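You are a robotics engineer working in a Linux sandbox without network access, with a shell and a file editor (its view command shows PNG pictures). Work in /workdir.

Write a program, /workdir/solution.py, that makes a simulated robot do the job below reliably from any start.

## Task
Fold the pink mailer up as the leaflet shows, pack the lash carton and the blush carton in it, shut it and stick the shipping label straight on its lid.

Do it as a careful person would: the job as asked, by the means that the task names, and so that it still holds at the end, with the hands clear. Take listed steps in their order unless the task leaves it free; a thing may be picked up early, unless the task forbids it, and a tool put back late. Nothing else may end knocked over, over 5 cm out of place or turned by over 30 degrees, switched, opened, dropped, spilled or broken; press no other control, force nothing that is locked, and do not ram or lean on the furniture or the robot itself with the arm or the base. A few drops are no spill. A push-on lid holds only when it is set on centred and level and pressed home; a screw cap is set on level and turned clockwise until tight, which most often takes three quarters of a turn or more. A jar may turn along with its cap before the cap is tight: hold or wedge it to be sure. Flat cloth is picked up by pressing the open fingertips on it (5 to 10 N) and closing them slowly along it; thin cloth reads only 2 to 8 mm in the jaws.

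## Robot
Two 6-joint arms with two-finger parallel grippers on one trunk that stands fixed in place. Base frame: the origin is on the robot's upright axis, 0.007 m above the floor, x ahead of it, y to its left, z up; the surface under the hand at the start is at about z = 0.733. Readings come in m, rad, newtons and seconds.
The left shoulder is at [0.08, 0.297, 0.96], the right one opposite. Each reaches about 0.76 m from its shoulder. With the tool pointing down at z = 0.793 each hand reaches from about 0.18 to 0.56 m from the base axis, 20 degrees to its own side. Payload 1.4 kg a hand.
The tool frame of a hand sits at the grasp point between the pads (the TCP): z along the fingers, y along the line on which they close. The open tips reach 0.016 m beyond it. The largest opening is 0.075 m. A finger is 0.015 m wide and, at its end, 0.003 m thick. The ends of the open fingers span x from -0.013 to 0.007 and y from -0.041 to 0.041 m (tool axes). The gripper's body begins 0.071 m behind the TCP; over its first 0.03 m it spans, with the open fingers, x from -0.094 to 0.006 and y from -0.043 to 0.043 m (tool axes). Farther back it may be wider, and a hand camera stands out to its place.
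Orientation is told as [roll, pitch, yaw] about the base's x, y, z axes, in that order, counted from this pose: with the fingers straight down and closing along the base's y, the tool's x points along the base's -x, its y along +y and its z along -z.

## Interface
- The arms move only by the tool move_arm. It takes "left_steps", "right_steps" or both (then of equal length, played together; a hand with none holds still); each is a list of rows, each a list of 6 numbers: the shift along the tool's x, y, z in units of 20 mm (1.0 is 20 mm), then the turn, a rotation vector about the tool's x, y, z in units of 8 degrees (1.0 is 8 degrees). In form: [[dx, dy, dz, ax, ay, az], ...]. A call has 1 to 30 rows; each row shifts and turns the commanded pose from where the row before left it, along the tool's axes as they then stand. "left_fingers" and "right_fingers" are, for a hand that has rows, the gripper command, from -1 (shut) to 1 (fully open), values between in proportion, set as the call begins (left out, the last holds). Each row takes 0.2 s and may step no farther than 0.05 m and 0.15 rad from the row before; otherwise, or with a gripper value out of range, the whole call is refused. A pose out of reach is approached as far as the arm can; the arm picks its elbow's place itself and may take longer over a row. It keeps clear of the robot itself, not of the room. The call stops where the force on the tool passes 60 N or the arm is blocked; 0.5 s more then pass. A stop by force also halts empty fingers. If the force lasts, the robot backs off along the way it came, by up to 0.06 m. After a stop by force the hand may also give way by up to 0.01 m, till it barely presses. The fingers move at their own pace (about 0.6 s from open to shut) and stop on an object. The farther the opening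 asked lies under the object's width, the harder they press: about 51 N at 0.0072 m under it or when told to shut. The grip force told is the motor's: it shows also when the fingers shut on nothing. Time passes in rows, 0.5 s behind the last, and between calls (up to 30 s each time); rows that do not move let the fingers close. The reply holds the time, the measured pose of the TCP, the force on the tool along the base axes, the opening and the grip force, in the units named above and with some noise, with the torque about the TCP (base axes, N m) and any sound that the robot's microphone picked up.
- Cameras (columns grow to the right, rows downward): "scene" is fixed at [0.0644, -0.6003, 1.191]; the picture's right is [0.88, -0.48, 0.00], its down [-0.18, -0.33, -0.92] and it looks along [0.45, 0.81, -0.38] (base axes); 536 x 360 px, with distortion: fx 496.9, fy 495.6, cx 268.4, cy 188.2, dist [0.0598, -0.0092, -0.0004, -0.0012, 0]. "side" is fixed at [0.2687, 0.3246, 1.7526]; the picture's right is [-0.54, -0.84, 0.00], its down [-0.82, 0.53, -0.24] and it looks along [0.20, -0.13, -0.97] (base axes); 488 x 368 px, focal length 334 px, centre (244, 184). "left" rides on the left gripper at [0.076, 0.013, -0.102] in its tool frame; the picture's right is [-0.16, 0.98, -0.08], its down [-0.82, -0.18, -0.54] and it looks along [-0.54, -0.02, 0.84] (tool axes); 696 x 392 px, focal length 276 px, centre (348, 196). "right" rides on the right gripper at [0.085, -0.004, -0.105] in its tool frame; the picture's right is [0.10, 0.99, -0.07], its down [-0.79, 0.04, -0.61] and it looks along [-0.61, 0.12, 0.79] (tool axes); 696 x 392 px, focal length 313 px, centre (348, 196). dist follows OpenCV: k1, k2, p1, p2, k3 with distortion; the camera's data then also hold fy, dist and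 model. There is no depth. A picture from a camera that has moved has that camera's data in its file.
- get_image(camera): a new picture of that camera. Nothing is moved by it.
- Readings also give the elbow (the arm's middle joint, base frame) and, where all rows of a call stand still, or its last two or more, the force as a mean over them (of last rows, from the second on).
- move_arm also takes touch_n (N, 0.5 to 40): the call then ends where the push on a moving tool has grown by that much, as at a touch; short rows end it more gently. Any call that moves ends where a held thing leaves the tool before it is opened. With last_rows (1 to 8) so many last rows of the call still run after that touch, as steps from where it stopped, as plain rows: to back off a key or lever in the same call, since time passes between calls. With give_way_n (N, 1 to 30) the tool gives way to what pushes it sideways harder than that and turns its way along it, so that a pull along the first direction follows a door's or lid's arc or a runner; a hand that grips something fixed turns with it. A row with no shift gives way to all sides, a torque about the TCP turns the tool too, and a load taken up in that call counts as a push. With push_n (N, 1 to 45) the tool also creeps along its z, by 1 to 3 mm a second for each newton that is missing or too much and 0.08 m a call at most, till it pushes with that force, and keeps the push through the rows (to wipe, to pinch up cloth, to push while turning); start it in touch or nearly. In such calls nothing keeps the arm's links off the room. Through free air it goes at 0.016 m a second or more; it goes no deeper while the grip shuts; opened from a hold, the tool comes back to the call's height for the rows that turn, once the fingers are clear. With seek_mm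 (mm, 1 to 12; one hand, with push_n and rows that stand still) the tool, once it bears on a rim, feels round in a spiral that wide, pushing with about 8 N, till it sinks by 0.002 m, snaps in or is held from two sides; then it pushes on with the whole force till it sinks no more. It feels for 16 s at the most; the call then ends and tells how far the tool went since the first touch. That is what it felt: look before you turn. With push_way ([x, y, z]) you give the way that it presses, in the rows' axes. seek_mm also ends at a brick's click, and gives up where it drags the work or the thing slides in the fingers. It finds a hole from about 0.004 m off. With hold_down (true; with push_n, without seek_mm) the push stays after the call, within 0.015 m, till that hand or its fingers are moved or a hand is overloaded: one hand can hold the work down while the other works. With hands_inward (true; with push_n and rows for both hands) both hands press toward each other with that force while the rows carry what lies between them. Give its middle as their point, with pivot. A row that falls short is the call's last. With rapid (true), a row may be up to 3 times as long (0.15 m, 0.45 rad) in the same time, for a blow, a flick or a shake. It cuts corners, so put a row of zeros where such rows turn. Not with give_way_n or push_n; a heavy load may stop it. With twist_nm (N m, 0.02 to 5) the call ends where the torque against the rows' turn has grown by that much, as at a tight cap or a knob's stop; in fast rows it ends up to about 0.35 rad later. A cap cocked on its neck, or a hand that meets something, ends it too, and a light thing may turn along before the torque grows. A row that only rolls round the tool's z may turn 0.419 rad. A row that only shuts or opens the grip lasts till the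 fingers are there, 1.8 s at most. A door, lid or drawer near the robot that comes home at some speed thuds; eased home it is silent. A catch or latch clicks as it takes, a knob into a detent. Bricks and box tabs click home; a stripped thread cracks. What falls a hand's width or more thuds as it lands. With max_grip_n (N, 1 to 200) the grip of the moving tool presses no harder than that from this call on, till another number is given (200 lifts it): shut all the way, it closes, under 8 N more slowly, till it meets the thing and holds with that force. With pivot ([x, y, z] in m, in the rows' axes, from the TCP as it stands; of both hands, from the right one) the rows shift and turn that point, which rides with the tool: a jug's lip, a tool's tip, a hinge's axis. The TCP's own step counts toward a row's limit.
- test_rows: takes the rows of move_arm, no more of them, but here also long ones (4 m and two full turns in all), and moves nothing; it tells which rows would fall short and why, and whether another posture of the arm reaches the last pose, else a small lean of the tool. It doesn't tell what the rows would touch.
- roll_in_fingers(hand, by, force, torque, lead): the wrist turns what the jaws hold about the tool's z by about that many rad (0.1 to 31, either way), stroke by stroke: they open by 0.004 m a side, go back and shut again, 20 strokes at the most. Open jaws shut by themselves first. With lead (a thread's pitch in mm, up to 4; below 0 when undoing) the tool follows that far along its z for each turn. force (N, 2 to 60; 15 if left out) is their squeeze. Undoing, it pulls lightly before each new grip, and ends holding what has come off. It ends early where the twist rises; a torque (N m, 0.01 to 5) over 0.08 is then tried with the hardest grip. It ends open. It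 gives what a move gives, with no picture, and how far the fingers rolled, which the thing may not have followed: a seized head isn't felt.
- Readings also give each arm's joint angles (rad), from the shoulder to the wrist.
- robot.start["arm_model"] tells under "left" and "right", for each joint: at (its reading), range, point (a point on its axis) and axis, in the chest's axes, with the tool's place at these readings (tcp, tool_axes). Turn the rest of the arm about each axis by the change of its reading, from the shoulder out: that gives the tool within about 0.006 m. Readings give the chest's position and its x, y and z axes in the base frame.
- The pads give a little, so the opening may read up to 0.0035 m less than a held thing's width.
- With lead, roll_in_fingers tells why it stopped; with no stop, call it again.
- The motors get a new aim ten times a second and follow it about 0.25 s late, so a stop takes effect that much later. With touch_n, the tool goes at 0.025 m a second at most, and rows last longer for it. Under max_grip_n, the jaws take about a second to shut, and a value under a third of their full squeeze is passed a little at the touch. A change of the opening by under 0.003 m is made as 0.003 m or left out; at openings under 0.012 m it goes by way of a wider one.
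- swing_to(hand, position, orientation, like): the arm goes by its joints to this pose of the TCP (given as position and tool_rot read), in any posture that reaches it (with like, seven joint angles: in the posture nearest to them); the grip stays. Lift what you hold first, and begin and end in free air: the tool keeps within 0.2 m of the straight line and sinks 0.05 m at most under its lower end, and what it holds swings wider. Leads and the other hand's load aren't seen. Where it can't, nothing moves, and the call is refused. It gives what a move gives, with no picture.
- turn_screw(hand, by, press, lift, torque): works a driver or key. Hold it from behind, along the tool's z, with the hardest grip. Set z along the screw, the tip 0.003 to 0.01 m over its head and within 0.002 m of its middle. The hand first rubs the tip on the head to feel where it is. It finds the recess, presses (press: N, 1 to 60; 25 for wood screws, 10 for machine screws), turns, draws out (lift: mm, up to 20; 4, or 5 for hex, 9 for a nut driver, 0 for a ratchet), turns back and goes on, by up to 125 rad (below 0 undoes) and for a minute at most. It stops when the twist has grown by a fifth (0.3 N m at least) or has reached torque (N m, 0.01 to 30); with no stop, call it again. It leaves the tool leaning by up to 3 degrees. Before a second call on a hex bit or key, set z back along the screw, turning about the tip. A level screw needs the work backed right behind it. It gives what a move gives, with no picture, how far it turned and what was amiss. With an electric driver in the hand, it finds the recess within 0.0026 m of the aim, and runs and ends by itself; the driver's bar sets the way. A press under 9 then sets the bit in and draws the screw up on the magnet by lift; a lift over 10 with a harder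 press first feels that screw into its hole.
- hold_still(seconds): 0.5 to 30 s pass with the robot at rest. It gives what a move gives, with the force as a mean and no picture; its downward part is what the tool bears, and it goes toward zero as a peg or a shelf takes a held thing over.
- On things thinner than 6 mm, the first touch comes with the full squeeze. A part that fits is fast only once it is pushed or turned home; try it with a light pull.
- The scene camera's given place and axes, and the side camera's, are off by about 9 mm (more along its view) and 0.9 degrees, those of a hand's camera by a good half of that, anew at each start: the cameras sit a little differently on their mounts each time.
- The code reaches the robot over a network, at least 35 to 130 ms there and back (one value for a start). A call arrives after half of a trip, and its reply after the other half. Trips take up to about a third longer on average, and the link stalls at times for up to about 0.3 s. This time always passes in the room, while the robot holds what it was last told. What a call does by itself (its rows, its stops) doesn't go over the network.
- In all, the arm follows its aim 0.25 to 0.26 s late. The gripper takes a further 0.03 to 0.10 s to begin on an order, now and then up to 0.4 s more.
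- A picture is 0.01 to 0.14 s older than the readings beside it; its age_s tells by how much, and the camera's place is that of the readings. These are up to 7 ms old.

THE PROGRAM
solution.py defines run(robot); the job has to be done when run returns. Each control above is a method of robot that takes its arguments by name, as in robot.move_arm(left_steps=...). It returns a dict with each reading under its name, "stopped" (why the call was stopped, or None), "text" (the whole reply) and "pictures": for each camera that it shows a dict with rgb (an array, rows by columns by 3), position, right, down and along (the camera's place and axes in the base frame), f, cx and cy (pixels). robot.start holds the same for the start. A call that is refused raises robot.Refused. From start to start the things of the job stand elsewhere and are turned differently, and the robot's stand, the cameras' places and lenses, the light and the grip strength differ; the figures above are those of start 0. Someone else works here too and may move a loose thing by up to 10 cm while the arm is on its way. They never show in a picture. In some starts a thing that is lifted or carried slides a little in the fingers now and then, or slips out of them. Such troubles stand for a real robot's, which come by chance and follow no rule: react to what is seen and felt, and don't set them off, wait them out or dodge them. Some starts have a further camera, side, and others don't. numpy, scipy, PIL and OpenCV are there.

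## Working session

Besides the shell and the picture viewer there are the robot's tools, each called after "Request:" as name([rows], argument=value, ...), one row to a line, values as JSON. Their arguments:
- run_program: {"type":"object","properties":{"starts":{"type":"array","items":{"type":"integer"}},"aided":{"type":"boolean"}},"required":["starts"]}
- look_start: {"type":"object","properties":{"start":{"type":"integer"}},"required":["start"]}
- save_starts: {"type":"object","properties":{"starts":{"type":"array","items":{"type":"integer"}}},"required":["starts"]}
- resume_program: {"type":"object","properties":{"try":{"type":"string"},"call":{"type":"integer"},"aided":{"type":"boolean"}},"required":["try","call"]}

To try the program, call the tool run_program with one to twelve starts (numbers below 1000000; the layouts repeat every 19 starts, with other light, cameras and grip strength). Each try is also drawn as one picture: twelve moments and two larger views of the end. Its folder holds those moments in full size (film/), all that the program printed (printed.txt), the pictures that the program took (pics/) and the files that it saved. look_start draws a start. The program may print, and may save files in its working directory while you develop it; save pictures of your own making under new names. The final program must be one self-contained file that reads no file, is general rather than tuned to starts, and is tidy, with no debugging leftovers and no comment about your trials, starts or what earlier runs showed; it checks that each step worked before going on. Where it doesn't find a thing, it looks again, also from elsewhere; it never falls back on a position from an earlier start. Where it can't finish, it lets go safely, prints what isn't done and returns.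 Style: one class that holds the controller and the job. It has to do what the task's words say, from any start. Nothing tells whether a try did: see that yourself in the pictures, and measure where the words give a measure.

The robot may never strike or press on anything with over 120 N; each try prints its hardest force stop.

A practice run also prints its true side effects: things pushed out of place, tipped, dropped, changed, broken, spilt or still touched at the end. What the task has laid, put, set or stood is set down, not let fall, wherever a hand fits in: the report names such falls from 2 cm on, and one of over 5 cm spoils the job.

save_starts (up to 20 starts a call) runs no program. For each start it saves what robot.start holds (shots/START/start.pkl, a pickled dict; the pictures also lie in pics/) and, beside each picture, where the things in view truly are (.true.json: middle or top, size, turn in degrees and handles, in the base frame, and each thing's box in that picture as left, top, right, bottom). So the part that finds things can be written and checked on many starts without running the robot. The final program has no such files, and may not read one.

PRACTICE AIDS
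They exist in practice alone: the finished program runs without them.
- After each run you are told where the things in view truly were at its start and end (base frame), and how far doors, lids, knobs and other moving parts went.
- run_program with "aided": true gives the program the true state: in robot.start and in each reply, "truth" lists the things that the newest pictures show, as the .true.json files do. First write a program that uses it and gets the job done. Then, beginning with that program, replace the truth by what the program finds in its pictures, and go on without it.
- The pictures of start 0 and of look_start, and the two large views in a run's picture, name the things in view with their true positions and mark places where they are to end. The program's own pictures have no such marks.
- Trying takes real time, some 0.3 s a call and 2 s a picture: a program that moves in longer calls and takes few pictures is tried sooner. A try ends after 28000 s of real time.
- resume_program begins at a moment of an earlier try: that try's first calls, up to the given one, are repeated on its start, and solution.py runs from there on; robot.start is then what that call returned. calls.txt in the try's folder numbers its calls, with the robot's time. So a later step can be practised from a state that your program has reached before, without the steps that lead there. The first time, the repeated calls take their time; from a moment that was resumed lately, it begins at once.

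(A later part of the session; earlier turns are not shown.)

```bash
cd /workdir && cat src/b_core.py; cat dev/tklib.py; tail -30 dev/e31.py
```

```text
class MailerJob:
    """The controller of both arms and the job that they do."""

    def __init__(self, robot):
        self.robot = robot
        self.reading = robot.start
        self.clicked = False  # whether a click has been heard since a side was begun

        self.aim = {hand: self.read_tool(hand) for hand in SIDE}  # the tool poses last commanded
        self.goal = {hand: (self.aim[hand] @ pose(TIP), SLACK) for hand in SIDE}  # the path points behind them
        self.load = {hand: SLACK for hand in SIDE}  # each hand's own push, without what it meets the other's with
        self.errors = {hand: np.zeros(12) for hand in SIDE}  # each arm's calibration
        self.trim = {hand: np.zeros(6) for hand in SIDE}  # the joints' corrections for friction and weight
        self.adrift = set()  # the hands whose commands a stop has reset
        self.way_back = {}  # the paths on which hands put back what they carry

        pictures = robot.start["pictures"]
        self.mount = {hand: invert(self.aim[hand]) @ camera_pose(pictures[hand]) for hand in SIDE}
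        self.fixed_eye = {name: camera_pose(pictures[name]) for name in pictures if name not in SIDE}
        self.colours = {}  # how the table and the card look to each camera in use
        self.unhidden = {}  # the pixels of the hands' cameras that the open fingers leave free

        self.table = 740.0  # the table's height, measured in the calibration
        self.corner = None  # the frame at the table's near left corner
        self.middle = 0.0  # the y about which the hands look round
        self.box = pose((400, 0, self.table))  # the mailer's frame
        self.held = self.box  # that frame as it was when a hand took the front wall
        self.angles = dict.fromkeys(PANELS, 0.0)
        self.rolled = set()  # the sides that are locked
        self.places = {}  # the mailer's frame for each stage
        self.cartons = {}  # each carton's frame and size
        self.label = None  # the label's frame on its feeder

    # ---------------------------------------------------------------- readings

    def read_tool(self, hand):
        """The tool's pose as the motors read it."""
        rot = Rotation.from_euler("xyz", self.reading[hand + "_tool_rot"]).as_matrix() @ DOWN
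        return pose(1000 * np.asarray(self.reading[hand + "_position"]), rot)

    def read_joints(self, hand):
        """The arm's joint angles as the motors read them."""
        return arm_joints(hand, self.read_tool(hand))[0]

    def tool(self, hand):
        """The tool's pose, corrected for the arm's errors and for how it gives under a push."""
        joints = self.read_joints(hand)
        if self.goal[hand][1].any():
            joints -= GIVE * (arm_joints(hand, self.aim[hand])[0] - self.trim[hand] - joints)
        return true_tool(hand, joints, self.errors[hand])

    def tip(self, hand):
        """The pose of the point midway between the fingertips."""
        return self.tool(hand) @ pose(TIP)

    def opening(self, hand):
        """How far the jaws are open."""
        return 1000 * self.reading[hand + "_gripper_width"]

    def look(self, camera):
        """A view: a new picture with its camera's corrected pose."""
        view = dict(self.robot.get_image(camera=camera)["pictures"][camera], name=camera)
        if camera in SIDE:
            view.update(joints=self.read_joints(camera), eye=self.tool(camera) @ self.mount[camera])
        else:
            view.update(eye=self.fixed_eye[camera])
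        return view

    # ---------------------------------------------------------------- motion

    def motor_joints(self, hand, tip):
        """The joint readings at which the fingertips truly have this pose."""
        wanted = tip @ pose(-TIP)
        target = arm_joints(hand, wanted)[0]
        joints = target
        for _ in range(2):
            joints = joints + target - arm_joints(hand, true_tool(hand, joints, self.errors[hand]))[0]
        return joints

    def command(self, hand, tip, push):
        """The tool pose to ask for, so that the soft arm has its fingertips at tip while they push with push."""
        possible = within_reach(hand, tip, self.read_joints(hand))
        gap = invert(tip) @ possible
        if np.linalg.norm(gap[:3, 3]) > 10 or np.linalg.norm(to_rotvec(gap[:3, :3])) > 0.5:
            raise RuntimeError(f"the {hand} hand can't reach {tip[:3, 3].round()}")
        bent(self, hand, gap)
        joints = self.motor_joints(hand, possible)
        frames = arm_frames(hand, joints)
        strain = joint_torques(frames, tip[:3, 3], *push) * (1 + GIVE) / STIFFNESS
        lead = np.linalg.norm((arm_frames(hand, joints + strain)[6] - frames[6])[:3, 3])
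        joints += self.trim[hand] + strain * MOST_LEAD / max(lead, MOST_LEAD)
        frames = arm_frames(hand, np.clip(joints, LOW + 0.04, HIGH - 0.04))
        for _ in range(2):
            frames[6] = pose((max(0, 3 - body_gap(frames)), 0, 0)) @ frames[6]
        return frames[6]

    def braced(self, hand, tip, push):
        """The path point at which a hand that holds the mailer down meets the other hand's sideways push."""
        here, force = self.goal[hand][0], -0.8 * push[0] * [1, 1, 0]
        twist = np.cross((tip - here)[:3, 3], force) * [0, 0, self.opening(hand) > 1]
        return here, self.load[hand] + [force, twist]

    def move(self, fingers=None, speed=150, squeeze=None, **paths):
        """Takes the hands together through lists of (fingertip pose, push), at most at speed in mm/s.

        A hand that has no list and holds the mailer down pushes back against the other.
        """
        self.load.update({hand: path[-1][1] for hand, path in paths.items()})
        for hand in set(SIDE) - set(paths):
            if self.load[hand][0, 2] < 0.1 - HOLD and self.goal[hand][0][2, 3] < self.table + 60:
                paths[hand] = [self.braced(hand, *point) for point in paths[OTHER[hand]]]
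        stops = {hand: [] for hand in paths}
        for index in range(max(map(len, paths.values()))):
            goals = {hand: path[min(index, len(path) - 1)] for hand, path in paths.items()}
            count = 1
            for hand, (tip, push) in goals.items():
                step = invert(self.goal[hand][0]) @ tip
                count = max(count, np.linalg.norm(step[:3, 3]) / (0.2 * speed),
                            np.linalg.norm(to_rotvec(step[:3, :3])) / 0.125,
                            np.linalg.norm(push[0] - self.goal[hand][1][0]) / 6)
            count = int(np.ceil(count))
            for hand, (tip, push) in goals.items():
                start, load = self.goal[hand]
                stops[hand] += [self.command(hand, on_the_way(hand, start, tip, share), load + (push - load) * share)
                                for share in np.arange(1, count + 1) / count]
                self.goal[hand] = (tip, push)
        options = {hand + "_fingers": width / 37.5 - 1 for hand, width in (fingers or {}).items()}
        self.send(stops, options if squeeze is None else dict(options, max_grip_n=squeeze))

    def go(self, hand, path, width=None, **options):
        """Takes one hand through path points, its jaws going to a width as it sets out."""
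        self.move(fingers=None if width is None else {hand: width}, **options, **{hand: path})

    def send(self, stops, options):
        """Turns commanded tool poses into rows and plays them; a call that ends as the jaws' load gives way goes on."""
        rows, served = {hand: [] for hand in stops}, []
        for index, aims in enumerate(zip(*stops.values())):
            steps = [invert(self.aim[hand]) @ aim for hand, aim in zip(stops, aims)]
            count = int(max(max(np.linalg.norm(s[:3, 3]) / 48, np.linalg.norm(to_rotvec(s[:3, :3])) / 0.147)
                            for s in steps)) + 1
            served += [index] * count
            for hand, aim, step in zip(stops, aims, steps):
                spin = to_rotvec(step[:3, :3]) / count
                rows[hand] += [np.r_[from_rotvec(-i * spin) @ step[:3, 3] / count / 20, spin / (8 * DEG)].tolist()
                               for i in range(count)]
                self.aim[hand] = aim
        for first in range(0, len(served), 30):
            self.note(self.robot.move_arm(**{h + "_steps": r[first:first + 30] for h, r in rows.items()}, **options))
            row = self.harmless_end({hand: steps[first:] for hand, steps in rows.items()})
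            if row is not None:
                return self.send({hand: aims[served[first + row]:] for hand, aims in stops.items()}, options)
            self.check_call()

    def harmless_end(self, rows):
        """The index of the row at which the last call ended early although it may go on, or None.

        That is so where the jaws' load gave way, and where a hand that stands still has been twisted by the work.
        """
        slip = re.search(r"row (\d+).*left the tool", self.reading["stopped"] or "")
        twist = re.search(r"(\w+) hand out of reach.*row (\d+):.*posture; short by 0.0 m", self.reading["text"])
        if twist and not np.any(np.round(rows[twist[1]][int(twist[2]) - 1], 3)):
            self.aim[twist[1]], self.adrift = self.read_tool(twist[1]), set(SIDE)
            return int(twist[2]) - 1
        return int(slip[1]) - 1 if slip else None

    def wait(self, seconds):
        """Lets time pass while the hands keep their places and pushes."""
        self.note(self.robot.hold_still(seconds=seconds))
        self.check_call()

    def check_call(self):
        """Raises an error if the last call was stopped or fell short; the hands' goals are then where they are."""
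        stopped = self.reading["stopped"]
        hands = [hand for hand in SIDE if stopped or hand + " hand out of reach" in self.reading["text"]]
        for hand in hands:
            self.aim[hand], self.adrift = self.read_tool(hand), set(SIDE)
            self.goal[hand], self.trim[hand], self.load[hand] = (self.tip(hand), SLACK), np.zeros(6), SLACK
        require(not hands, stopped or "a place was out of reach")

    def travel(self, width, points):
        """Takes empty hands to path points in free air, where they drop their corrections and get back in step."""
        self.trim.update({hand: np.zeros(6) for hand in points})
        self.move(fingers=dict.fromkeys(points, width), speed=220, **{hand: [point] for hand, point in points.items()})
        for hand in self.adrift & set(points):
            self.anchor(hand)

    def anchor(self, hand):
        """In free air, brings the arm's own command back in step with the aim; a stop leaves them apart."""
        place, rot = self.aim[hand][:3, 3] / 1000, Rotation.from_matrix(self.aim[hand][:3, :3] @ DOWN).as_euler("xyz")
        with suppress(self.robot.Refused):
            self.note(self.robot.swing_to(hand=hand, position=place.tolist(), orientation=rot.tolist(),
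                                          like=list(self.reading[hand + "_joint angles"])))
            self.adrift.remove(hand)

    def note(self, reply):
        """Takes in a call's reply; a stop has set both arms' commands to where they stood."""
        self.reading = reply
        self.clicked |= "click" in reply["text"]
        if reply["stopped"]:
            self.aim, self.adrift = {hand: self.read_tool(hand) for hand in SIDE}, set(SIDE)

    def settle(self, *hands, within=1.0):
        """In free air, corrects the commands for what friction and weight keep the hands from their goals."""
        for _ in range(3):
            off = [h for h in hands if np.linalg.norm(self.tip(h)[:3, 3] - self.goal[h][0][:3, 3]) > within]
            if not off:
                break
            for hand in off:
                miss = self.motor_joints(hand, self.goal[hand][0]) - self.read_joints(hand)
                self.trim[hand] = np.clip(self.trim[hand] + 0.8 * miss, -0.04, 0.04)
            self.move(**{hand: [self.goal[hand]] for hand in off})

def wv(j,tag):
    T=j.robot.fresh; w=T.get('pink mailer front wall'); A=true_angles(T)
    if not w: return dprint(tag,'no wall')
    G=j.gauge; p=carry(G,np.array(w['pivot'])*1e3); c=carry(G,np.array(w['centre'])*1e3); x=G[:3,:3]@w['axis']; x*=np.sign(x@j.box[:3,0]); z=c-p; z=unit(z-x*(z@x)); W=pose(c-z*((c-p)@z),np.c_[x,np.cross(z,x),z])
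    Lf=invert(W)@j.tip('left'); o=j.opening('left')/2; y=Lf[:3,1]*np.sign(Lf[1,1]); B=invert(j.box)@W; lag=lambda h:(j.box[:3,:3].T@j.lag(h)).round()+0
    s=f"{tag:7} horn{(Lf[:3,3]+o*y).round()} low{(Lf[:3,3]-o*y).round()} p{np.arctan2(Lf[1,2],-Lf[2,2])/DEG:.0f} l={A.get('lid',0):.0f} tf={A.get('tuck',0):.0f} fw={A['front']:.0f} foot{(B[:3,3]-[0,-56.5,1.35]).round()+0} yaw{yaw_of(B)/DEG:.0f} lag{lag('left')} r{lag('right')}"
    s=re.sub(r'\[ +','[',re.sub(r'\.? +',' ',s)).replace('.]',']'); dprint(s)
def top(j,lid,up=0,press=0,draw=0,r=62,x=42):
    return j.near("right", carry(j.panel("lid", lid=lid), (-x, 119.4+r, 0)) + [0, 0, up], slant(45, -10), (-1, 0, 0), (0, -draw, -press))
def press_in(j,zok=92):
    j.robot.get_image(camera='scene'); wv(j,'hooked')
    j.go("right", [j.behind(y=84), j.behind(-70, 80, 135), top(j,55, 35)], 0, speed=200)
    j.go("right", [top(j,58, 3)], speed=60)
    for lid in range(62, 82, 2):
        press = lid - 56
        j.go("right", [top(j,lid, 0, press, press * (76 - lid) / 30)], speed=60)
        if j.place_of("right")[2] < zok: break
    wv(j,f'in{press}')
def rehook(j,X):
    j.move(speed=60,left=[j.horn(-43,45,20,(0,3,0)),j.horn(-50,75,4,(0,2,0)),j.horn(-100,100,0),j.horn(-130,130,0)],right=[j.behind(push=3),j.behind(push=2),j.behind(),j.behind(y=84),j.behind(-130,80,120)])
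    j.locate(SIDE,{'lid':45,'tuck':62})
    MailerJob.horn=lambda self,y,z,pitch,push=(0,0,0),width=60,dx=0: self.near("left", (X+dx, y, z), slant(pitch, 90) + [0.6, 0, 0], (-1, 0, 0), push, (0, -width / 2, 0))
    j.hook_tuck()
def wv(j,tag):
    T=j.robot.fresh; w=T.get('pink mailer front wall'); A=true_angles(T)
    if not w: return dprint(tag,'no wall')
    G=j.gauge; p=carry(G,np.array(w['pivot'])*1e3); c=carry(G,np.array(w['centre'])*1e3); x=G[:3,:3]@w['axis']; x*=np.sign(x@j.box[:3,0]); z=c-p; z=unit(z-x*(z@x)); W=pose(c-z*((c-p)@z),np.c_[x,np.cross(z,x),z])
    Lf=invert(W)@j.tip('left'); o=j.opening('left')/2; y=Lf[:3,1]*np.sign(Lf[1,1]); B=invert(j.box)@W; lag=lambda h:(j.box[:3,:3].T@j.lag(h)).round()+0
    s=f"{tag:7} horn{(Lf[:3,3]+o*y).round()} low{(Lf[:3,3]-o*y).round()} p{np.arctan2(Lf[1,2],-Lf[2,2])/DEG:.0f} l={A.get('lid',0):.0f} tf={A.get('tuck',0):.0f} fw={A['front']:.0f} foot{(B[:3,3]-[0,-56.5,1.35]).round()+0} yaw{yaw_of(B)/DEG:.0f} lag{lag('left')} r{lag('right')}"
    s=re.sub(r'\[ +','[',re.sub(r'\.? +',' ',s)).replace('.]',']'); dprint(s)
def top(j,lid,up=0,press=0,draw=0,r=62,x=5):
    return j.near("right", carry(j.panel("lid", lid=lid), (-x, 119.4+r, 0)) + [0, 0, up], slant(45, -10), (-1, 0, 0), (0, -draw, -press))
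def press_in(j,zok=92):
    j.robot.get_image(camera='scene'); wv(j,'hooked')
    j.go("right", [j.behind(y=84), j.behind(-70, 80, 135), top(j,55, 35)], 0, speed=200)
    j.go("right", [top(j,58, 3)], speed=60)
    for lid in range(62, 82, 2):
        press = lid - 56
        j.go("right", [top(j,lid, 0, press, press * (76 - lid) / 30)], speed=60)
        if j.place_of("right")[2] < zok: break
    wv(j,f'in{press}')
def rehook(j,X):
    j.move(speed=60,left=[j.horn(-43,45,20,(0,3,0)),j.horn(-50,75,4,(0,2,0)),j.horn(-100,100,0),j.horn(-130,130,0)],right=[j.behind(push=3),j.behind(push=2),j.behind(),j.behind(y=84),j.behind(-130,80,120)])
    j.locate(SIDE,{'lid':45,'tuck':62})
    MailerJob.horn=lambda self,y,z,pitch,push=(0,0,0),width=60,dx=0: self.near("left", (X+dx, y, z), slant(pitch, 90) + [0.6, 0, 0], (-1, 0, 0), push, (0, -width / 2, 0))
    j.hook_tuck()
def experiment(j,tag):
    rehook(j,-22)
    press_in(j); flat = partial(j.horn, pitch=52, width=40)
    j.move(fingers={"left": 40}, speed=60, left=[flat(-44, 55)], right=[top(j,72, 0, 6)]); wv(j,'turn')
    for y,z in((-51,61),(-58,67),(-64,74),(-71,81),(-78,88),(-85,95),(-92,102)):
        j.move(speed=60, left=[flat(y,z)], right=[top(j,74, 0, 8, -2)]); wv(j,f'out{z}')
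```

```bash
cd /workdir && for r in runs/140* runs/141*; do echo $r; grep -v "^\[" $r/out.txt | cut -c1-170; done; cat tk.py | head -120; cat sw3.py | head -60; grep -n "def near" -A22 src/*.py
```

```text
runs/140_start1044
resumed /workdir/runs/139_start1044/state_519_mid.pkl
hooked horn[19 7 44] low[19 -48 19] p24 l=56 tf=112 fw=89 foot[4 7 0] yaw0 lag[3 4 5] r[0 5 -1]
in10 horn[18 9 36] low[27 -46 15] p25 l=74 tf=114 fw=88 foot[0 2 0] yaw-9 lag[-1 -3 -1] r[1 -4 -1]
turn horn[15 20 43] low[19 -8 15] p49 l=80 tf=129 fw=88 foot[0 -4 0] yaw-9 lag[-3 -3 -9] r[-1 -9 -2]
out61 horn[15 13 49] low[18 -13 20] p51 l=82 tf=123 fw=87 foot[-2 -4 0] yaw-9 lag[-5 -1 -9] r[-1 -4 -1]
out67 horn[14 11 50] low[16 -17 22] p48 l=84 tf=115 fw=85 foot[-3 -8 0] yaw-7 lag[-8 -1 -14] r[-3 -5 -1]
out74 horn[14 11 51] low[15 -17 22] p47 l=85 tf=113 fw=84 foot[-5 -15 3] yaw-6 lag[-11 -2 -18] r[-7 -8 0]
out81 horn[14 12 52] low[15 -15 22] p48 l=87 tf=112 fw=84 foot[-5 -25 9] yaw-5 lag[-11 -2 -18] r[-8 -12 1]
out88 horn[14 12 53] low[14 -13 22] p51 l=89 tf=111 fw=84 foot[-6 -35 15] yaw-3 lag[-12 -1 -19] r[-10 -16 3]
out95 horn[14 13 53] low[14 -10 21] p55 l=89 tf=112 fw=84 foot[-8 -47 23] yaw-3 lag[-13 -2 -18] r[-12 -18 4]
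out102 horn[14 13 55] low[14 -8 21] p58 l=89 tf=114 fw=84 foot[-8 -62 29] yaw-3 lag[-13 -6 -19] r[-6 -11 -2]
out110 horn[16 -0 64] low[17 -14 27] p70 l=80 tf=99 fw=88 foot[-7 -66 39] yaw-4 lag[-11 -3 -9] r[3 4 -9]
runs/141_start1044
resumed /workdir/runs/139_start1044/state_519_mid.pkl
hooked horn[-20 12 42] low[-10 -43 19] p28 l=50 tf=108 fw=89 foot[-1 -1 0] yaw-11 lag[3 3 3] r[0 0 -2]
in14 horn[-22 13 37] low[-11 -42 15] p27 l=75 tf=116 fw=87 foot[-3 -9 0] yaw-12 lag[0 -3 -1] r[1 4 2]
turn horn[-24 19 45] low[-20 -7 15] p51 l=79 tf=129 fw=88 foot[-1 -17 0] yaw-11 lag[0 -9 -8] r[0 -4 -3]
out61 horn[-23 15 50] low[-20 -13 21] p49 l=80 tf=124 fw=87 foot[-1 -13 0] yaw-8 lag[-1 -4 -9] r[-1 2 0]
out67 horn[-24 7 56] low[-21 -19 26] p51 l=80 tf=114 fw=87 foot[-1 -14 0] yaw-8 lag[-2 -5 -9] r[-1 3 0]
out74 horn[-25 -1 63] low[-22 -28 33] p51 l=80 tf=97 fw=87 foot[0 -12 0] yaw-8 lag[-3 -5 -9] r[0 4 0]
out81 horn[-26 -14 81] low[-22 -39 49] p55 l=89 tf=90 fw=89 foot[8 -6 0] yaw-8 lag[2 -2 1] r[7 8 -9]
out88 horn[-26 -21 87] low[-22 -45 55] p55 l=89 tf=90 fw=89 foot[8 -6 0] yaw-8 lag[2 -1 0] r[8 8 -9]
out95 horn[-25 -27 93] low[-21 -52 62] p55 l=89 tf=90 fw=89 foot[8 -6 0] yaw-8 lag[2 -1 0] r[8 9 -10]
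out102 horn[-24 -34 102] low[-20 -59 70] p55 l=90 tf=90 fw=89 foot[8 -6 0] yaw-8 lag[2 -1 1] r[8 9 -10]
def cur(self): self.tuck_in()
def horn(self,y,z,pitch,push=(0,0,0),x=20,w=60,side=.6):
    return self.near("left", (x, y, z), slant(pitch, 90) + [side, 0, 0], (-1, 0, 0), push, (0, -w/2, 0))
def A(self):
    def fork(lid, up=0, press=0):
        place = carry(self.panel("lid", lid=lid), (-O('fx',66), 229 - 27 / np.sin(lid * DEG), 0)) + [0, -19, up]
        return self.near("right", place, slant(O('fl',52), 0), (-1, 0, 0), (O('fpx',0)*press, -O('fy',.4) * press * np.cos(lid * DEG), -press))
    self.go("right", [self.behind(y=84), self.behind(-70, 80, 135), fork(50, 45)], 34, speed=200)
    self.settle("right", within=2)
    deep=horn(self,O('hy',-49),O('hz',46),O('hp',27),(0,O('hpy',0),-O('hd',0)))
    self.move(right=[fork(54, 3), fork(60, 0, 3)], left=[self.goal['left'],deep],speed=60)
    for press in (O('p0',6), O('p0',6)+O('dp',4), O('p0',6)+2*O('dp',4)):
        self.go("right", [fork(O('l1',70), 0, press)] * 2, speed=60)
        if self.tip("right")[2, 3] < fork(63, 6)[0][2, 3]:
            break
    status(self, f"in{press:.0f}", *SIDE); snap(self, "L f", 1.2)
    p2,dx=O('p2',27),O('dx',0)
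    if O('turn',0):
        self.move(speed=60,left=[horn(self,-57.5+19*np.sin(p2*DEG),63-19*np.cos(p2*DEG),p2,(0,0,-O('td',0)))],right=[fork(O('l2',72), 0, O('pr2',5))]); status(self,'turn',*SIDE); snap(self, "L", 1.2)
    self.move(speed=O('sp',60), left=[horn(self,O('y2',-55), 66, p2,x=20+dx), horn(self,O('y3',-66), O('z3',105), p2,x=20+dx)], right=[fork(O('l2',72), 0, O('pr2',5))]); status(self, "out", *SIDE); snap(self, "L f", 1.2)
    self.move(speed=100, left=[self.shifted("left", (-60, -20, 20))], right=[fork(85, 0, 6)])
    self.go("right", [fork(85), fork(85), fork(85, 40)], 50); status(self, "shut", *SIDE)
def hook2(self):
    def bend(lid, tuck, pitch, force):
        edge = carry(self.panel("tuck", lid=lid, tuck=tuck), (0, 286, 0))
        push = force * unit([0, 56.5, 57] - edge)
        self.move(speed=60, left=[self.horn(edge[1] - 5.5, edge[2] - 18, pitch, push)], right=[self.behind(push=0.9 * push[1])])
        return -self.lag("left") @ self.box[:3, 1]
    lid, tuck = self.angles["lid"], self.angles["tuck"]
    _, y, z = carry(self.panel("tuck"), (0, 286, 0))
    self.move(fingers={"left": 60, "right": 46}, speed=200,
              left=[self.horn(y - 24, z + 25, 0)] * 2 + [self.horn(y - 22, z - 18, -8)],
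              right=[self.behind(-130, 74, 120), self.behind(-30, 74, 50), self.behind()])
    self.settle(*SIDE)
    force = 0
    for *step, more in ((lid, tuck + 12, -8, 1.2), (lid / 2 + 21, 78, -6, 0.8), (41, 98, -2, 0.5), (43, 112, 4, 0.3), (50, 112, 10, 0), (58, 112, 18, 0)):
        force = np.clip(force + more + 0.08 * bend(*step, force + more), 0, 4.5)
    self.force=force
MailerJob.hook_tuck=hook2
def B(self):
    def fork(lid, up=0, press=0):
        place = carry(self.panel("lid", lid=lid), (-O('fx',66), 229 - 27 / np.sin(lid * DEG), 0)) + [0, -19, up]
        return self.near("right", place, slant(O('fl',52), 0), (-1, 0, 0), (O('fpx',0)*press, -O('fy',.4) * press * np.cos(lid * DEG), -press))
    hz,hp,f=O('hz',42),O('hp',24),self.force
    hy=-57.5+(63-hz)*np.tan(hp*DEG)
    self.move(speed=60,left=[self.horn(hy+O('gap',4), hz, hp, (0,f,-O('hd',1.5)))] * 2, right=[self.behind(push=.9*f)]); status(self, "deep", *SIDE)
    self.move(left=[self.horn(hy, hz, hp)], right=[self.behind()]); status(self, "hooked", *SIDE); snap(self, "L", 1.5)
    self.go("right", [self.behind(y=84), self.behind(-70, 80, 135), fork(50, 45)], 34, speed=200)
    self.settle("right", within=2)
    self.go('right',[fork(54, 3), fork(60, 0, 3)],speed=60)
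    for press in (O('p0',5), O('p0',5)+O('dp',3), O('p0',5)+2*O('dp',3)):
        self.move(right=[fork(O('l1',68), 0, press)] * 2, left=[self.horn(hy,hz,hp,(0,O('hpy',0)*press,0))], speed=60)
        if self.tip("right")[2, 3] < fork(O('lok',63), 6)[0][2, 3]:
            break
    status(self, f"in{press:.0f}", *SIDE); snap(self, "L", 1.5)
    p2=O('p2',48)
    self.move(speed=60,left=[self.horn(O('y1',-47),O('z1',52),p2)],right=[fork(O('l2',72), 0, O('pr2',5))]); status(self,'turn',*SIDE); snap(self, "L", 1.5)
    self.move(speed=O('sp',60), left=[self.horn(O('y2',-58), 66, p2), self.horn(O('y3',-80), O('z3',95), p2)], right=[fork(O('l3',72), 0, O('pr3',5))]); status(self, "out", *SIDE); snap(self, "L", 1.5)
    self.move(speed=100, left=[self.shifted("left", (-60, -20, 20))], right=[fork(85, 0, 6)])
    self.go("right", [fork(85), fork(85), fork(85, 40)], 50); status(self, "shut", *SIDE)
def C(self):
    r=O('fr',65)
    def top(lid, up=0, press=0):
        place = carry(self.panel("lid", lid=lid), (-O('fx',40), 119.4+r, 0)) + [0, 0, up]
        return self.near("right", place, slant(O('fl',45), O('fh',0)), (-1, 0, 0), (0, -np.clip((O('l0',78)-lid)/O('ld',36),-.3,.5)*press, -press))
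    hz,hp,f=O('hz',40),O('hp',24),self.force
    hy=-57.5+(63-hz)*np.tan(hp*DEG)
    self.move(speed=60,left=[self.horn(hy+O('gap',4), hz, hp, (0,f,-O('hd',1.5)))] * 2, right=[self.behind(push=.9*f)]); status(self, "deep", *SIDE)
    self.move(left=[self.horn(hy, hz, hp)], right=[self.behind()]); snap(self, "L", 1.5)
    self.go("right", [self.behind(y=84), self.behind(-70, 80, 135), top(55, 35)], O('fw',0), speed=200)
    self.go('right',[top(58, 3), top(62, 0, 6)],speed=60)
    press=O('p0',16)
    self.move(right=[top(O('l1',70), 0, press)] * 2, left=[self.horn(hy,hz,hp,(0,O('hpy',.25)*press,0))], speed=60)
    status(self, f"in", *SIDE); snap(self, "L f", 1.5)
    p2=O('p2',48); b=O('hpy2',.25)
    self.move(speed=60,left=[self.horn(O('y1',-47),O('z1',52),p2,(0,b*O('pr2',6),0))],right=[top(O('l2',74), 0, O('pr2',6))]); status(self,'turn',*SIDE); snap(self, "L", 1.5)
    self.move(speed=O('sp',60), left=[self.horn(O('y2',-58), 66, p2), self.horn(O('y3',-80), O('z3',95), p2)], right=[top(O('l3',78), 0, O('pr3',8))]); status(self, "out", *SIDE); snap(self, "L", 1.5)
    self.move(speed=100, left=[self.shifted("left", (-60, -20, 20))], right=[top(85, 0, 8)])
    self.go("right", [top(85), top(85, 40)]); status(self, "shut", *SIDE)
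def D(self):
    r=O('fr',62)
    def top(lid, up=0, press=0, fy=None):
        place = carry(self.panel("lid", lid=lid), (-O('fx',42), 119.4+r, 0)) + [0, 0, up-O('off',0)]
        return self.near("right", place, slant(45, -10), (-1, 0, 0), (O('fpx',0)*press, np.clip((lid-76)/30,-.5,.3)*press if fy is None else fy, -press))
    hz,hp,f=O('hz',40),O('hp',24),self.force
    hy=-57.5+(63-hz)*np.tan(hp*DEG)
    self.move(speed=60,left=[self.horn(hy+O('gap',4), hz, hp, (0,f,-O('hd',1.5)))] * 2, right=[self.behind(push=.9*f)]); status(self, "deep", *SIDE)
    w=O('w',60); w0=w if O('early',0) else 60
    self.move(fingers={'left':w0},left=[horn(self,hy, hz, hp,w=w0)], right=[self.behind()]); snap(self, "L", 1.5)
    self.go("right", [self.behind(y=84), self.behind(-70, 80, 135), top(55, 35)], 0, speed=200)
    self.go('right',[top(58, 3), top(62, 0, 6)],speed=60)
    R=self.robot.rep
    for step in range(1,12):
        self.go('right',[top(62+2*step, 0, 6+2*step)], speed=60)
        if self.place_of('right')[2]+O('off',0)<O('zok',91): break
    status(self, f"in{step}", *SIDE); snap(self, "L f", 1.5)
    p2=O('p2',48); b=O('hpy2',0)
    hold=lambda more,less:top(62+2*step+more, 0, 6+2*step-less)
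    if O('turn',1):
        self.move(speed=60,fingers={'left':w},left=[horn(self,O('y1',-47),O('z1',52)-O('sag',0),p2,(0,b,0),w=w)],right=[top(O('l2',74),0,O('pr2',6),O('fy2',0))]); status(self,'turn',*SIDE); snap(self, "L", 1.5)
    self.move(speed=O('sp',60),fingers={'left':w}, left=[horn(self,O('y2',-59), O('z2',66)-O('sag',0), p2,(0,O('hpy3',0),0),w=w), horn(self,O('y3',-85), O('z3',95), p2,w=w)], right=[top(O('l3',76),0,O('pr3',7),O('fy3',0))]); status(self, "out", *SIDE); snap(self, "L", 1.5)
    self.move(speed=100, left=[self.shifted("left", (-60, -20, 20))], right=[top(85, 0, 8)])
    self.go("right", [top(85), top(85, 40)]); status(self, "shut", *SIDE)
"""sw3.py design [N=24] [v=1] k=v,k=v ... : tuck_in designs (tk.py) from cached 'hooked' states"""
import sys,io,re,os,pickle,contextlib,numpy as np,multiprocessing as mp
import rep
S=rep.S
exec(open('/workdir/tk.py').read(),S.__dict__)
from sw3case import case
class Stop(BaseException): pass
def prepared(i,c,tag):
    f=f'/tmp/hk_{tag}_{i}.pkl'
    if not os.path.exists(f):
        old=S.MailerJob.tuck_in
        def stop(j):
            d={k:v for k,v in j.__dict__.items() if k!='robot'}; pickle.dump((j.robot.rep.state(),d),open(f,'wb')); raise Stop
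        S.MailerJob.tuck_in=stop
        try: rep.trial('tuck',**c)
        except Stop: pass
        finally: S.MailerJob.tuck_in=old
    r=rep.Rep(**c); R=S.Rec(r); j=S.MailerJob(R); R.job=j; R.rep=r; R.opt=S.OPT=c; b,d=pickle.load(open(f,'rb')); r.load(b); j.__dict__.update(d); R.upd(r.reply()); r.lift=0
    return r,j
def one(a):
    i,name,o=a; c={**case(i),**o}; b=io.StringIO(); err=''
    if not o.get('pic'): S.snap=lambda *a,**k:0
    with contextlib.redirect_stdout(b):
        R,j=prepared(i,c,int(o.get('hk',0))); F0=R.frame('floor')
        try: getattr(S,name)(j)
        except RuntimeError as e: err=str(e)
    if R.film: rep.sheet(R.film,'/workdir/v/rep.png')
    d=S.invert(F0)@R.frame('floor'); A=dict(zip(R.names,R.d.qpos[R.q]/S.DEG))
    return i,c,b.getvalue()+err+f' PEAK{R.peak[R.names.index("tuck")]/S.DEG:.0f}',R.lift,np.linalg.norm(d[:2,3]),abs(S.yaw_of(d))/S.DEG,A['lid']>68 and A['lid']+A['tuck']>171 and not err,err
if __name__=='__main__':
    P=lambda L:{a.split('=')[0]:float(a.split('=')[1]) for a in L if '=' in a}
    g=P([a for a in sys.argv[2:] if ',' not in a]); N=int(g.pop('N',32)); V=g.pop('v',0); i0=int(g.pop('i0',0))
    for var in [a for a in sys.argv[2:] if ',' in a] or ['']:
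        o={**g,**P(var.split(','))}; out=[]
        with mp.Pool(2,maxtasksperchild=8) as p:
            for i,c,t,lift,xy,yaw,ok,err in p.imap(one,[(i,sys.argv[1],o) for i in range(i0,i0+N)]):
                st=' '.join(f'{m[1]} {m[2]},{m[3]}' for m in re.finditer(r'\] (\w+) .* l=(-?\d+).*tf=(\d+)',t))
                out.append((ok,lift,xy,yaw,max([0]+[int(x) for x in re.findall(r'(?:GHOST|GUARD):(\d+)',t)]),'BENT' in t,int(t.split('PEAK')[1])))
                if V>2: print(t)
                if V>1 or V and(not ok or lift>8): print(i,'OK ' if ok else 'BAD',f'lift{lift:.0f}',*(c[k] for k in('muf','mu','muc','mut','crease')),st[:130],err)
        X=np.array(out,float); L=X[:,1]
        print(f'{var:28} ok {X[:,0].sum():.0f}/{N} lift>5:{(L>5).sum()} >15:{(L>15).sum()} mean {L.mean():.1f} | shift {X[:,2].mean():.0f} max {X[:,2].max():.0f} yaw {X[:,3].mean():.1f} max {X[:,3].max():.0f} ghost {X[:,4].mean():.0f} max {X[:,4].max():.0f} bent {X[:,5].sum():.0f} peak {X[:,6].mean():.0f} max {X[:,6].max():.0f}',flush=True)
src/e_fold.py:3:    def near(self, hand, place, along, camera=(0, -1, 0), push=(0, 0, 0), pad=(0, 0, 0), on=BASE, at=None):
src/e_fold.py-4-        """A path point in the mailer's frame, given for the left hand and mirrored for the right.
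src/e_fold.py-5-
src/e_fold.py-6-        pad leads from place to the middle of the jaws; on is a panel's frame that carries it all along.
src/e_fold.py-7-        """
src/e_fold.py-8-        mirror = np.diag([SIDE[hand], 1, 1])
src/e_fold.py-9-        flip = mirror @ on[:3, :3]
src/e_fold.py-10-        rot = aimed(flip @ along, flip @ camera)
src/e_fold.py-11-        shift = rot[:, 1] * np.sign(rot[:, 1] @ flip @ pad) * np.linalg.norm(pad)
src/e_fold.py-12-        at = None if at is None else mirror @ at
src/e_fold.py-13-        return spot(self.box, mirror @ carry(on, place) + shift, rot, mirror @ push, at)
src/e_fold.py-14-
src/e_fold.py-15-    def panel(self, name, **angles):
src/e_fold.py-16-        """A panel's frame in the mailer's, with some creases at other angles; wing stands for the left wing."""
src/e_fold.py-17-        return folded({**self.angles, **angles, "left wing": angles.get("wing", 0)})[name]
src/e_fold.py-18-
src/e_fold.py-19-    def place_of(self, hand):
src/e_fold.py-20-        """Where a hand's fingertips are in the mailer's frame, mirrored for the right hand."""
src/e_fold.py-21-        return carry(invert(self.box), self.tip(hand)[:3, 3]) * [SIDE[hand], 1, 1]
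src/e_fold.py-22-
src/e_fold.py-23-    def lag(self, hand):
src/e_fold.py-24-        """How far a hand's fingertips are from their goal, along the base's axes."""
src/e_fold.py-25-        return (self.tip(hand) - self.goal[hand][0])[:3, 3]
```

```bash
cd /workdir && cp -r src src_v14 && python3 - <<'E'
from ed import sub
sub('f_lid','self.near("left", (20, y, z), slant(pitch, 90)','self.near("left", (48, y, z), slant(pitch, 90)')
sub('f_lid','def behind(self, x=-12,','def behind(self, x=-24,')
sub('f_lid','at=(-25, y, 55))','at=(x - 13, y, 55))')
sub('f_lid','self.behind(-30, 74, 50)','self.behind(-42, 74, 50)')
sub('f_lid','"""The path point at which the back of a left finger, with the jaws open, faces the tuck flap."""','"""The path point at which the back of a left finger faces the tuck flap, clear of the front wall\'s notch."""')
E
sed -i 's/x=20,w=60,side=.6/x=48,w=60,side=.6/; s/self.behind(-30, 74, 50)/self.behind(-42, 74, 50)/' tk.py && ./b.sh 99 && time python3 sw3.py D hk=2 N=32 p2=52 w=48 y1=-44 z1=55 y2=-58 z2=67 fy3=2 l2=72 l3=74 pr3=8 zok=92 a=1, y1=-51,z1=60 y1=-51,z1=60,fy2=-2,fy3=-2 y1=-51,z1=60,fy2=-1,fy3=0  y1=-56,z1=65,y2=-62,z2=71,fy2=-1,fy3=0
```

```text
a=1,                         ok 32/32 lift>5:0 >15:0 mean 0.3 | shift 6 max 10 yaw 0.7 max 3 ghost 1 max 5 bent 0 peak 126 max 131
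y1=-51,z1=60                 ok 32/32 lift>5:0 >15:0 mean 0.3 | shift 9 max 14 yaw 0.8 max 3 ghost 1 max 5 bent 0 peak 124 max 130
y1=-51,z1=60,fy2=-2,fy3=-2   ok 32/32 lift>5:0 >15:0 mean 0.6 | shift 15 max 25 yaw 1.3 max 3 ghost 1 max 5 bent 0 peak 125 max 130
y1=-51,z1=60,fy2=-1,fy3=0    ok 32/32 lift>5:0 >15:0 mean 0.3 | shift 12 max 19 yaw 1.1 max 4 ghost 1 max 5 bent 0 peak 125 max 130
y1=-56,z1=65,y2=-62,z2=71,fy2=-1,fy3=0 ok 32/32 lift>5:0 >15:0 mean 0.3 | shift 14 max 22 yaw 1.0 max 3 ghost 1 max 5 bent 0 peak 123 max 129
real	3m51.297s
user	7m31.059s
sys	0m0.848s
```

```bash
cd /workdir && time python3 sw3.py D hk=2 N=24 p2=52 w=48 y1=-56 z1=65 y2=-62 z2=71 fy2=-1 fy3=0 l2=72 l3=74 pr3=8 zok=92 p2=44,y3=-82 p2=38,y3=-78,w=60 p2=44,y3=-82,hz=44 p2=44,y3=-82,zok=95 p2=44,y1=-60,z1=70,y2=-66,z2=77,y3=-84; diff src_v13/f_lid.py src/f_lid.py
```

```text
p2=44,y3=-82                 ok 24/24 lift>5:0 >15:0 mean 0.2 | shift 15 max 25 yaw 1.2 max 3 ghost 0 max 5 bent 0 peak 118 max 121
p2=38,y3=-78,w=60            ok 24/24 lift>5:0 >15:0 mean 0.4 | shift 16 max 25 yaw 0.9 max 2 ghost 0 max 5 bent 0 peak 117 max 121
p2=44,y3=-82,hz=44           ok 24/24 lift>5:0 >15:0 mean 0.3 | shift 14 max 22 yaw 1.1 max 3 ghost 0 max 0 bent 0 peak 117 max 121
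p2=44,y3=-82,zok=95          ok 24/24 lift>5:0 >15:0 mean 0.2 | shift 15 max 25 yaw 1.1 max 3 ghost 0 max 2 bent 0 peak 118 max 121
p2=44,y1=-60,z1=70,y2=-66,z2=77,y3=-84 ok 24/24 lift>5:0 >15:0 mean 0.2 | shift 16 max 25 yaw 1.1 max 2 ghost 0 max 5 bent 0 peak 117 max 121
65,67c65,67
<     def horn(self, y, z, pitch, push=(0, 0, 0)):
<         """The path point at which the back of a left finger, with the jaws 60 mm open, faces the tuck flap."""
<         return self.near("left", (20, y, z), slant(pitch, 90) + [0.6, 0, 0], (-1, 0, 0), push, (0, -30, 0))
---
>     def horn(self, y, z, pitch, push=(0, 0, 0), width=60):
>         """The path point at which the back of a left finger faces the tuck flap, clear of the front wall's notch."""
>         return self.near("left", (48, y, z), slant(pitch, 90) + [0.6, 0, 0], (-1, 0, 0), push, (0, -width / 2, 0))
69c69
<     def behind(self, x=-12, y=64.5, z=33, push=0):
---
>     def behind(self, x=-24, y=64.5, z=33, push=0):
71c71
<         return self.near("right", (x, y, z), slant(58, 0), push=(0, -push, 0), at=(-25, y, 55))
---
>         return self.near("right", (x, y, z), slant(58, 0), push=(0, -push, 0), at=(x - 13, y, 55))
87c87
<                   right=[self.behind(-130, 74, 120), self.behind(-30, 74, 50), self.behind()])
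---
>                   right=[self.behind(-130, 74, 120), self.behind(-42, 74, 50), self.behind()])
97,98c97,101
<         """Pushes the lid down with the right fingertips; the left finger serves as a shoehorn and slides out flat."""
<         def point(lid, up=0, press=0):
---
>         """Pushes the lid down with the right fingertips, while the left finger serves as a shoehorn.
> 
>         That finger slides out flat as soon as the flap is in, for a lid that is nearly shut would clamp it.
>         """
>         def point(lid, up=0, press=0, draw=0):
100c103
<             return self.near("right", place, slant(45, -10), (-1, 0, 0), (0, press * (lid - 76) / 30, -press))
---
>             return self.near("right", place, slant(45, -10), (-1, 0, 0), (0, -draw, -press))
103,106c106,110
<         self.go("right", [point(58, 3), point(62, 0, 6)], speed=60)
<         for press in (17, 25):
<             self.go("right", [point(70, 0, press)] * 2, speed=60); status(self, f"in{press}", *SIDE); snap(self, "L f", 1.2)
<             if self.lag("right")[2] < -1:
---
>         self.go("right", [point(58, 3)], speed=60)
>         for lid in range(62, 82, 2):
>             press = lid - 56
>             self.go("right", [point(lid, 0, press, press * (76 - lid) / 30)], speed=60)
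>             if self.place_of("right")[2] < 92:
108,110c112,116
<         self.move(speed=60, left=[self.horn(-47, 52, 52)], right=[point(74, 0, 6)]); status(self, "turn", *SIDE)
<         self.move(speed=60, left=[self.horn(-59, 66, 52), self.horn(-85, 95, 52)], right=[point(82, 0, 10)]); status(self, "out", *SIDE)
<         self.move(speed=100, left=[self.shifted("left", (-60, -10, 30))], right=[point(85, 0, 8)])
---
>         status(self, f"in1{press}", *SIDE); snap(self, "L f", 1.2)
>         flat = partial(self.horn, pitch=52, width=40)
>         self.move(fingers={"left": 40}, speed=60, left=[flat(-44, 55)], right=[point(72, 0, 6)]); status(self, "turn", *SIDE)
>         self.move(speed=60, left=[flat(-58, 67), flat(-85, 95)], right=[point(74, 0, 8, -2)]); status(self, "out", *SIDE)
>         self.move(left=[self.shifted("left", (-60, -10, 30)), self.stand_by("left")], right=[point(85, 0, 8)])
real	2m19.975s
user	4m32.071s
sys	0m0.622s
```

```bash
cd /workdir && time python3 sw3.py D hk=2 N=32 i0=100 v=1 p2=44 w=50 y1=-56 z1=65 y2=-62 z2=71 y3=-84 fy2=-1 fy3=0 l2=72 l3=74 pr3=8 zok=92 a=1, p2=48, fy2=-2,fy3=-1 y1=-53,z1=60 p2=40,y3=-80 | cut -c1-200
```

```text
101 OK  lift12 0.94 1.7 0.55 0.67 0.78 over -3,47 80 86,46 off 46,46 seen 46,46 deep 56,115 in8 85,104 turn 95,115 out 93,125 shut 93,87 
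102 OK  lift8 0.55 2.18 0.35 0.29 0.56 over -3,47 80 87,42 off 48,42 seen 48,42 deep 60,113 in4 81,107 turn 86,121 out 89,107 shut 93,87 
110 OK  lift10 0.79 1.96 0.54 0.24 0.98 over -3,47 80 86,47 off 46,47 seen 45,46 deep 56,113 in6 75,111 turn 81,120 out 81,116 shut 93,87 
111 OK  lift90 0.7 1.9 0.39 0.3 0.82 over -3,47 80 86,48 off 46,47 seen 46,47 deep 59,114 in6 83,105 turn 89,118 out 88,125 shut 92,87 
114 OK  lift11 0.69 2.07 0.38 0.24 0.86 over -3,47 80 84,48 off 45,48 seen 44,48 deep 56,115 in6 80,107 turn 84,120 out 87,119 shut 92,87 
120 OK  lift12 0.54 2.4 0.29 0.31 0.74 over -3,47 80 86,46 off 47,46 seen 46,46 deep 58,114 in2 71,112 turn 80,121 out 87,119 shut 93,87 
122 OK  lift45 0.66 2.03 0.32 0.44 1.0 over -3,47 80 84,47 off 44,47 seen 44,46 deep 56,119 in7 80,107 turn 89,118 out 87,126 shut 92,88 
123 OK  lift86 0.95 2.23 0.47 0.32 0.54 over -3,47 80 87,42 off 48,42 seen 48,42 deep 58,115 in9 83,106 turn 94,117 out 90,135 shut 90,90 
126 OK  lift80 0.87 2.37 0.28 0.33 0.56 over -3,47 80 87,41 off 48,40 seen 48,40 deep 56,115 in8 80,108 turn 87,122 out 89,134 shut 88,92 
129 OK  lift12 0.69 2.35 0.42 0.29 0.66 over -3,47 80 86,46 off 47,46 seen 47,46 deep 58,113 in5 80,107 turn 85,121 out 88,116 shut 93,87 
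131 OK  lift89 0.7 2.12 0.51 0.45 0.74 over -3,47 80 86,48 off 46,47 seen 46,47 deep 58,113 in6 83,105 turn 88,119 out 89,127 shut 92,88 
a=1,                         ok 32/32 lift>5:12 >15:5 mean 14.8 | shift 29 max 60 yaw 4.7 max 32 ghost 1 max 8 bent 0 peak 122 max 136
114 OK  lift9 0.69 2.07 0.38 0.24 0.86 deep 56,115 in6 80,107 turn 86,124 out 85,116 shut 92,87 
122 OK  lift9 0.66 2.03 0.32 0.44 1.0 deep 56,119 in7 80,107 turn 91,122 out 89,128 shut 92,87 
123 OK  lift42 0.95 2.23 0.47 0.32 0.54 deep 58,115 in9 83,106 turn 93,122 out 86,135 shut 91,88 
129 OK  lift10 0.69 2.35 0.42 0.29 0.66 deep 58,113 in5 80,107 turn 85,125 out 88,119 shut 93,87 
131 OK  lift9 0.7 2.12 0.51 0.45 0.74 deep 58,113 in6 83,105 turn 88,124 out 88,112 shut 93,87 
p2=48,                       ok 32/32 lift>5:7 >15:1 mean 3.1 | shift 22 max 54 yaw 1.5 max 4 ghost 1 max 8 bent 0 peak 125 max 136
101 OK  lift13 0.94 1.7 0.55 0.67 0.78 deep 56,115 in8 85,104 turn 95,115 out 93,124 shut 93,87 
102 OK  lift8 0.55 2.18 0.35 0.29 0.56 deep 60,113 in4 81,107 turn 85,122 out 89,107 shut 93,87 
105 OK  lift9 0.64 2.03 0.44 0.31 0.71 deep 57,114 in6 82,107 turn 85,120 out 86,113 shut 93,87 
111 OK  lift11 0.7 1.9 0.39 0.3 0.82 deep 59,114 in6 83,105 turn 88,119 out 87,118 shut 93,87 
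114 OK  lift11 0.69 2.07 0.38 0.24 0.86 deep 56,115 in6 80,107 turn 84,120 out 85,116 shut 92,87 
120 OK  lift9 0.54 2.4 0.29 0.31 0.74 deep 58,114 in2 71,112 turn 80,122 out 87,120 shut 93,87 
122 OK  lift13 0.66 2.03 0.32 0.44 1.0 deep 56,119 in7 80,107 turn 87,119 out 86,125 shut 92,87 
123 BAD lift21 0.95 2.23 0.47 0.32 0.54 deep 58,115 in9 83,106 turn 95,116 out 92,133 shut 52,90 
126 OK  lift79 0.87 2.37 0.28 0.33 0.56 deep 56,115 in8 80,108 turn 86,121 out 86,133 shut 88,91 
129 OK  lift11 0.69 2.35 0.42 0.29 0.66 deep 58,113 in5 80,107 turn 85,121 out 88,120 shut 93,87 
131 OK  lift88 0.7 2.12 0.51 0.45 0.74 deep 58,113 in6 83,105 turn 88,119 out 88,127 shut 90,89 
fy2=-2,fy3=-1                ok 31/32 lift>5:12 >15:3 mean 9.1 | shift 30 max 67 yaw 3.7 max 26 ghost 1 max 8 bent 0 peak 123 max 139
101 OK  lift10 0.94 1.7 0.55 0.67 0.78 deep 56,115 in8 85,104 turn 93,117 out 89,126 shut 93,87 
102 OK  lift8 0.55 2.18 0.35 0.29 0.56 deep 60,113 in4 81,107 turn 85,122 out 89,115 shut 93,87 
104 OK  lift9 0.5 2.15 0.6 0.84 0.52 deep 59,113 in2 73,111 turn 84,123 out 90,103 shut 93,87 
105 OK  lift9 0.64 2.03 0.44 0.31 0.71 deep 57,114 in6 82,107 turn 85,121 out 87,115 shut 93,87 
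111 OK  lift10 0.7 1.9 0.39 0.3 0.82 deep 59,114 in6 83,105 turn 88,120 out 88,124 shut 93,87 
114 OK  lift10 0.69 2.07 0.38 0.24 0.86 deep 56,115 in6 80,107 turn 83,121 out 85,118 shut 93,87 
120 OK  lift90 0.54 2.4 0.29 0.31 0.74 deep 58,114 in2 71,112 turn 80,122 out 87,121 shut 91,88 
122 OK  lift9 0.66 2.03 0.32 0.44 1.0 deep 56,119 in7 80,107 turn 86,120 out 85,114 shut 92,87 
123 OK  lift85 0.95 2.23 0.47 0.32 0.54 deep 58,115 in9 83,106 turn 95,117 out 91,135 shut 90,90 
126 OK  lift79 0.87 2.37 0.28 0.33 0.56 deep 56,115 in8 80,108 turn 84,122 out 88,134 shut 88,91 
129 OK  lift11 0.69 2.35 0.42 0.29 0.66 deep 58,113 in5 80,107 turn 85,122 out 89,108 shut 93,87 
131 OK  lift88 0.7 2.12 0.51 0.45 0.74 deep 58,113 in6 83,105 turn 88,120 out 89,127 shut 92,88 
y1=-53,z1=60                 ok 32/32 lift>5:13 >15:4 mean 13.5 | shift 27 max 58 yaw 4.4 max 28 ghost 1 max 8 bent 0 peak 123 max 137
101 OK  lift15 0.94 1.7 0.55 0.67 0.78 deep 56,115 in8 85,104 turn 95,110 out 93,121 shut 92,87 
102 OK  lift90 0.55 2.18 0.35 0.29 0.56 deep 60,113 in4 81,107 turn 85,117 out 90,122 shut 91,88 
104 OK  lift11 0.5 2.15 0.6 0.84 0.52 deep 59,113 in2 73,111 turn 84,119 out 90,114 shut 93,87 
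105 OK  lift90 0.64 2.03 0.44 0.31 0.71 deep 57,114 in6 82,107 turn 85,116 out 88,124 shut 87,92 
107 OK  lift10 0.61 1.68 0.45 0.8 0.85 deep 53,114 in6 86,103 turn 90,114 out 89,114 shut 93,87 
110 OK  lift15 0.79 1.96 0.54 0.24 0.98 deep 56,113 in6 75,111 turn 82,117 out 83,116 shut 93,87 
111 OK  lift90 0.7 1.9 0.39 0.3 0.82 deep 59,114 in6 83,105 turn 90,114 out 89,123 shut 92,88 
114 OK  lift16 0.69 2.07 0.38 0.24 0.86 deep 56,115 in6 80,107 turn 84,116 out 86,116 shut 93,87 
116 OK  lift11 0.92 1.66 0.36 0.73 0.95 deep 63,114 in8 92,101 turn 89,115 out 83,115 shut 93,87 
120 OK  lift11 0.54 2.4 0.29 0.31 0.74 deep 58,114 in2 71,112 turn 80,118 out 87,113 shut 93,87 
122 OK  lift88 0.66 2.03 0.32 0.44 1.0 deep 56,119 in7 80,107 turn 92,112 out 90,125 shut 90,89 
123 BAD lift27 0.95 2.23 0.47 0.32 0.54 deep 58,115 in9 83,106 turn 96,112 out 92,131 shut 64,104 
126 BAD lift21 0.87 2.37 0.28 0.33 0.56 deep 56,115 in8 80,108 turn 85,119 out 88,131 shut 47,94 
129 OK  lift90 0.69 2.35 0.42 0.29 0.66 deep 58,113 in5 80,107 turn 84,117 out 89,125 shut 91,88 
131 OK  lift89 0.7 2.12 0.51 0.45 0.74 deep 58,113 in6 83,105 turn 88,116 out 89,125 shut 92,88 
p2=40,y3=-80                 ok 30/32 lift>5:16 >15:9 mean 21.5 | shift 34 max 65 yaw 7.2 max 31 ghost 1 max 8 bent 0 peak 121 max 138
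real	4m20.331s
user	8m28.338s
sys	0m0.779s
```

```bash
cd /workdir && python3 - <<'E'
s=open('tk.py').read()
s=s.replace("O('z2',66)-O('sag',0), p2,(0,O('hpy3',0),0),w=w), horn(self,O('y3',-85), O('z3',95), p2,w=w)]","O('z2',66)-O('sag',0), O('p3',p2),(0,O('hpy3',0),0),w=w), horn(self,O('y3',-85), O('z3',95), O('p3',p2),w=w)]")
open('tk.py','w').write(s)
E
A="hk=2 p2=44 p3=56 w=46 y1=-55 z1=64 y2=-61 z2=68 y3=-88 z3=92 fy2=-1 fy3=0 l2=72 l3=74 pr3=8 zok=92"; time python3 sw3.py D N=32 i0=100 $A a=1, l2=70,pr2=5,l3=72,pr3=6 p3=60,w=40,z3=88 | cut -c1-200; python3 sw3.py D N=24 $A a=1, l2=70,pr2=5,l3=72,pr3=6
```

```text
a=1,                         ok 31/32 lift>5:1 >15:0 mean 0.6 | shift 19 max 74 yaw 1.3 max 7 ghost 1 max 8 bent 0 peak 129 max 137
l2=70,pr2=5,l3=72,pr3=6      ok 31/32 lift>5:1 >15:0 mean 0.7 | shift 18 max 69 yaw 1.0 max 3 ghost 1 max 8 bent 0 peak 127 max 136
p3=60,w=40,z3=88             ok 32/32 lift>5:2 >15:0 mean 0.9 | shift 23 max 87 yaw 1.2 max 6 ghost 1 max 8 bent 0 peak 131 max 138
a=1,                         ok 24/24 lift>5:0 >15:0 mean 0.2 | shift 15 max 23 yaw 1.0 max 3 ghost 0 max 5 bent 0 peak 121 max 126
l2=70,pr2=5,l3=72,pr3=6      ok 24/24 lift>5:0 >15:0 mean 0.2 | shift 13 max 21 yaw 0.9 max 3 ghost 0 max 5 bent 0 peak 120 max 125
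real	2m23.949s
user	4m40.515s
sys	0m0.483s
```

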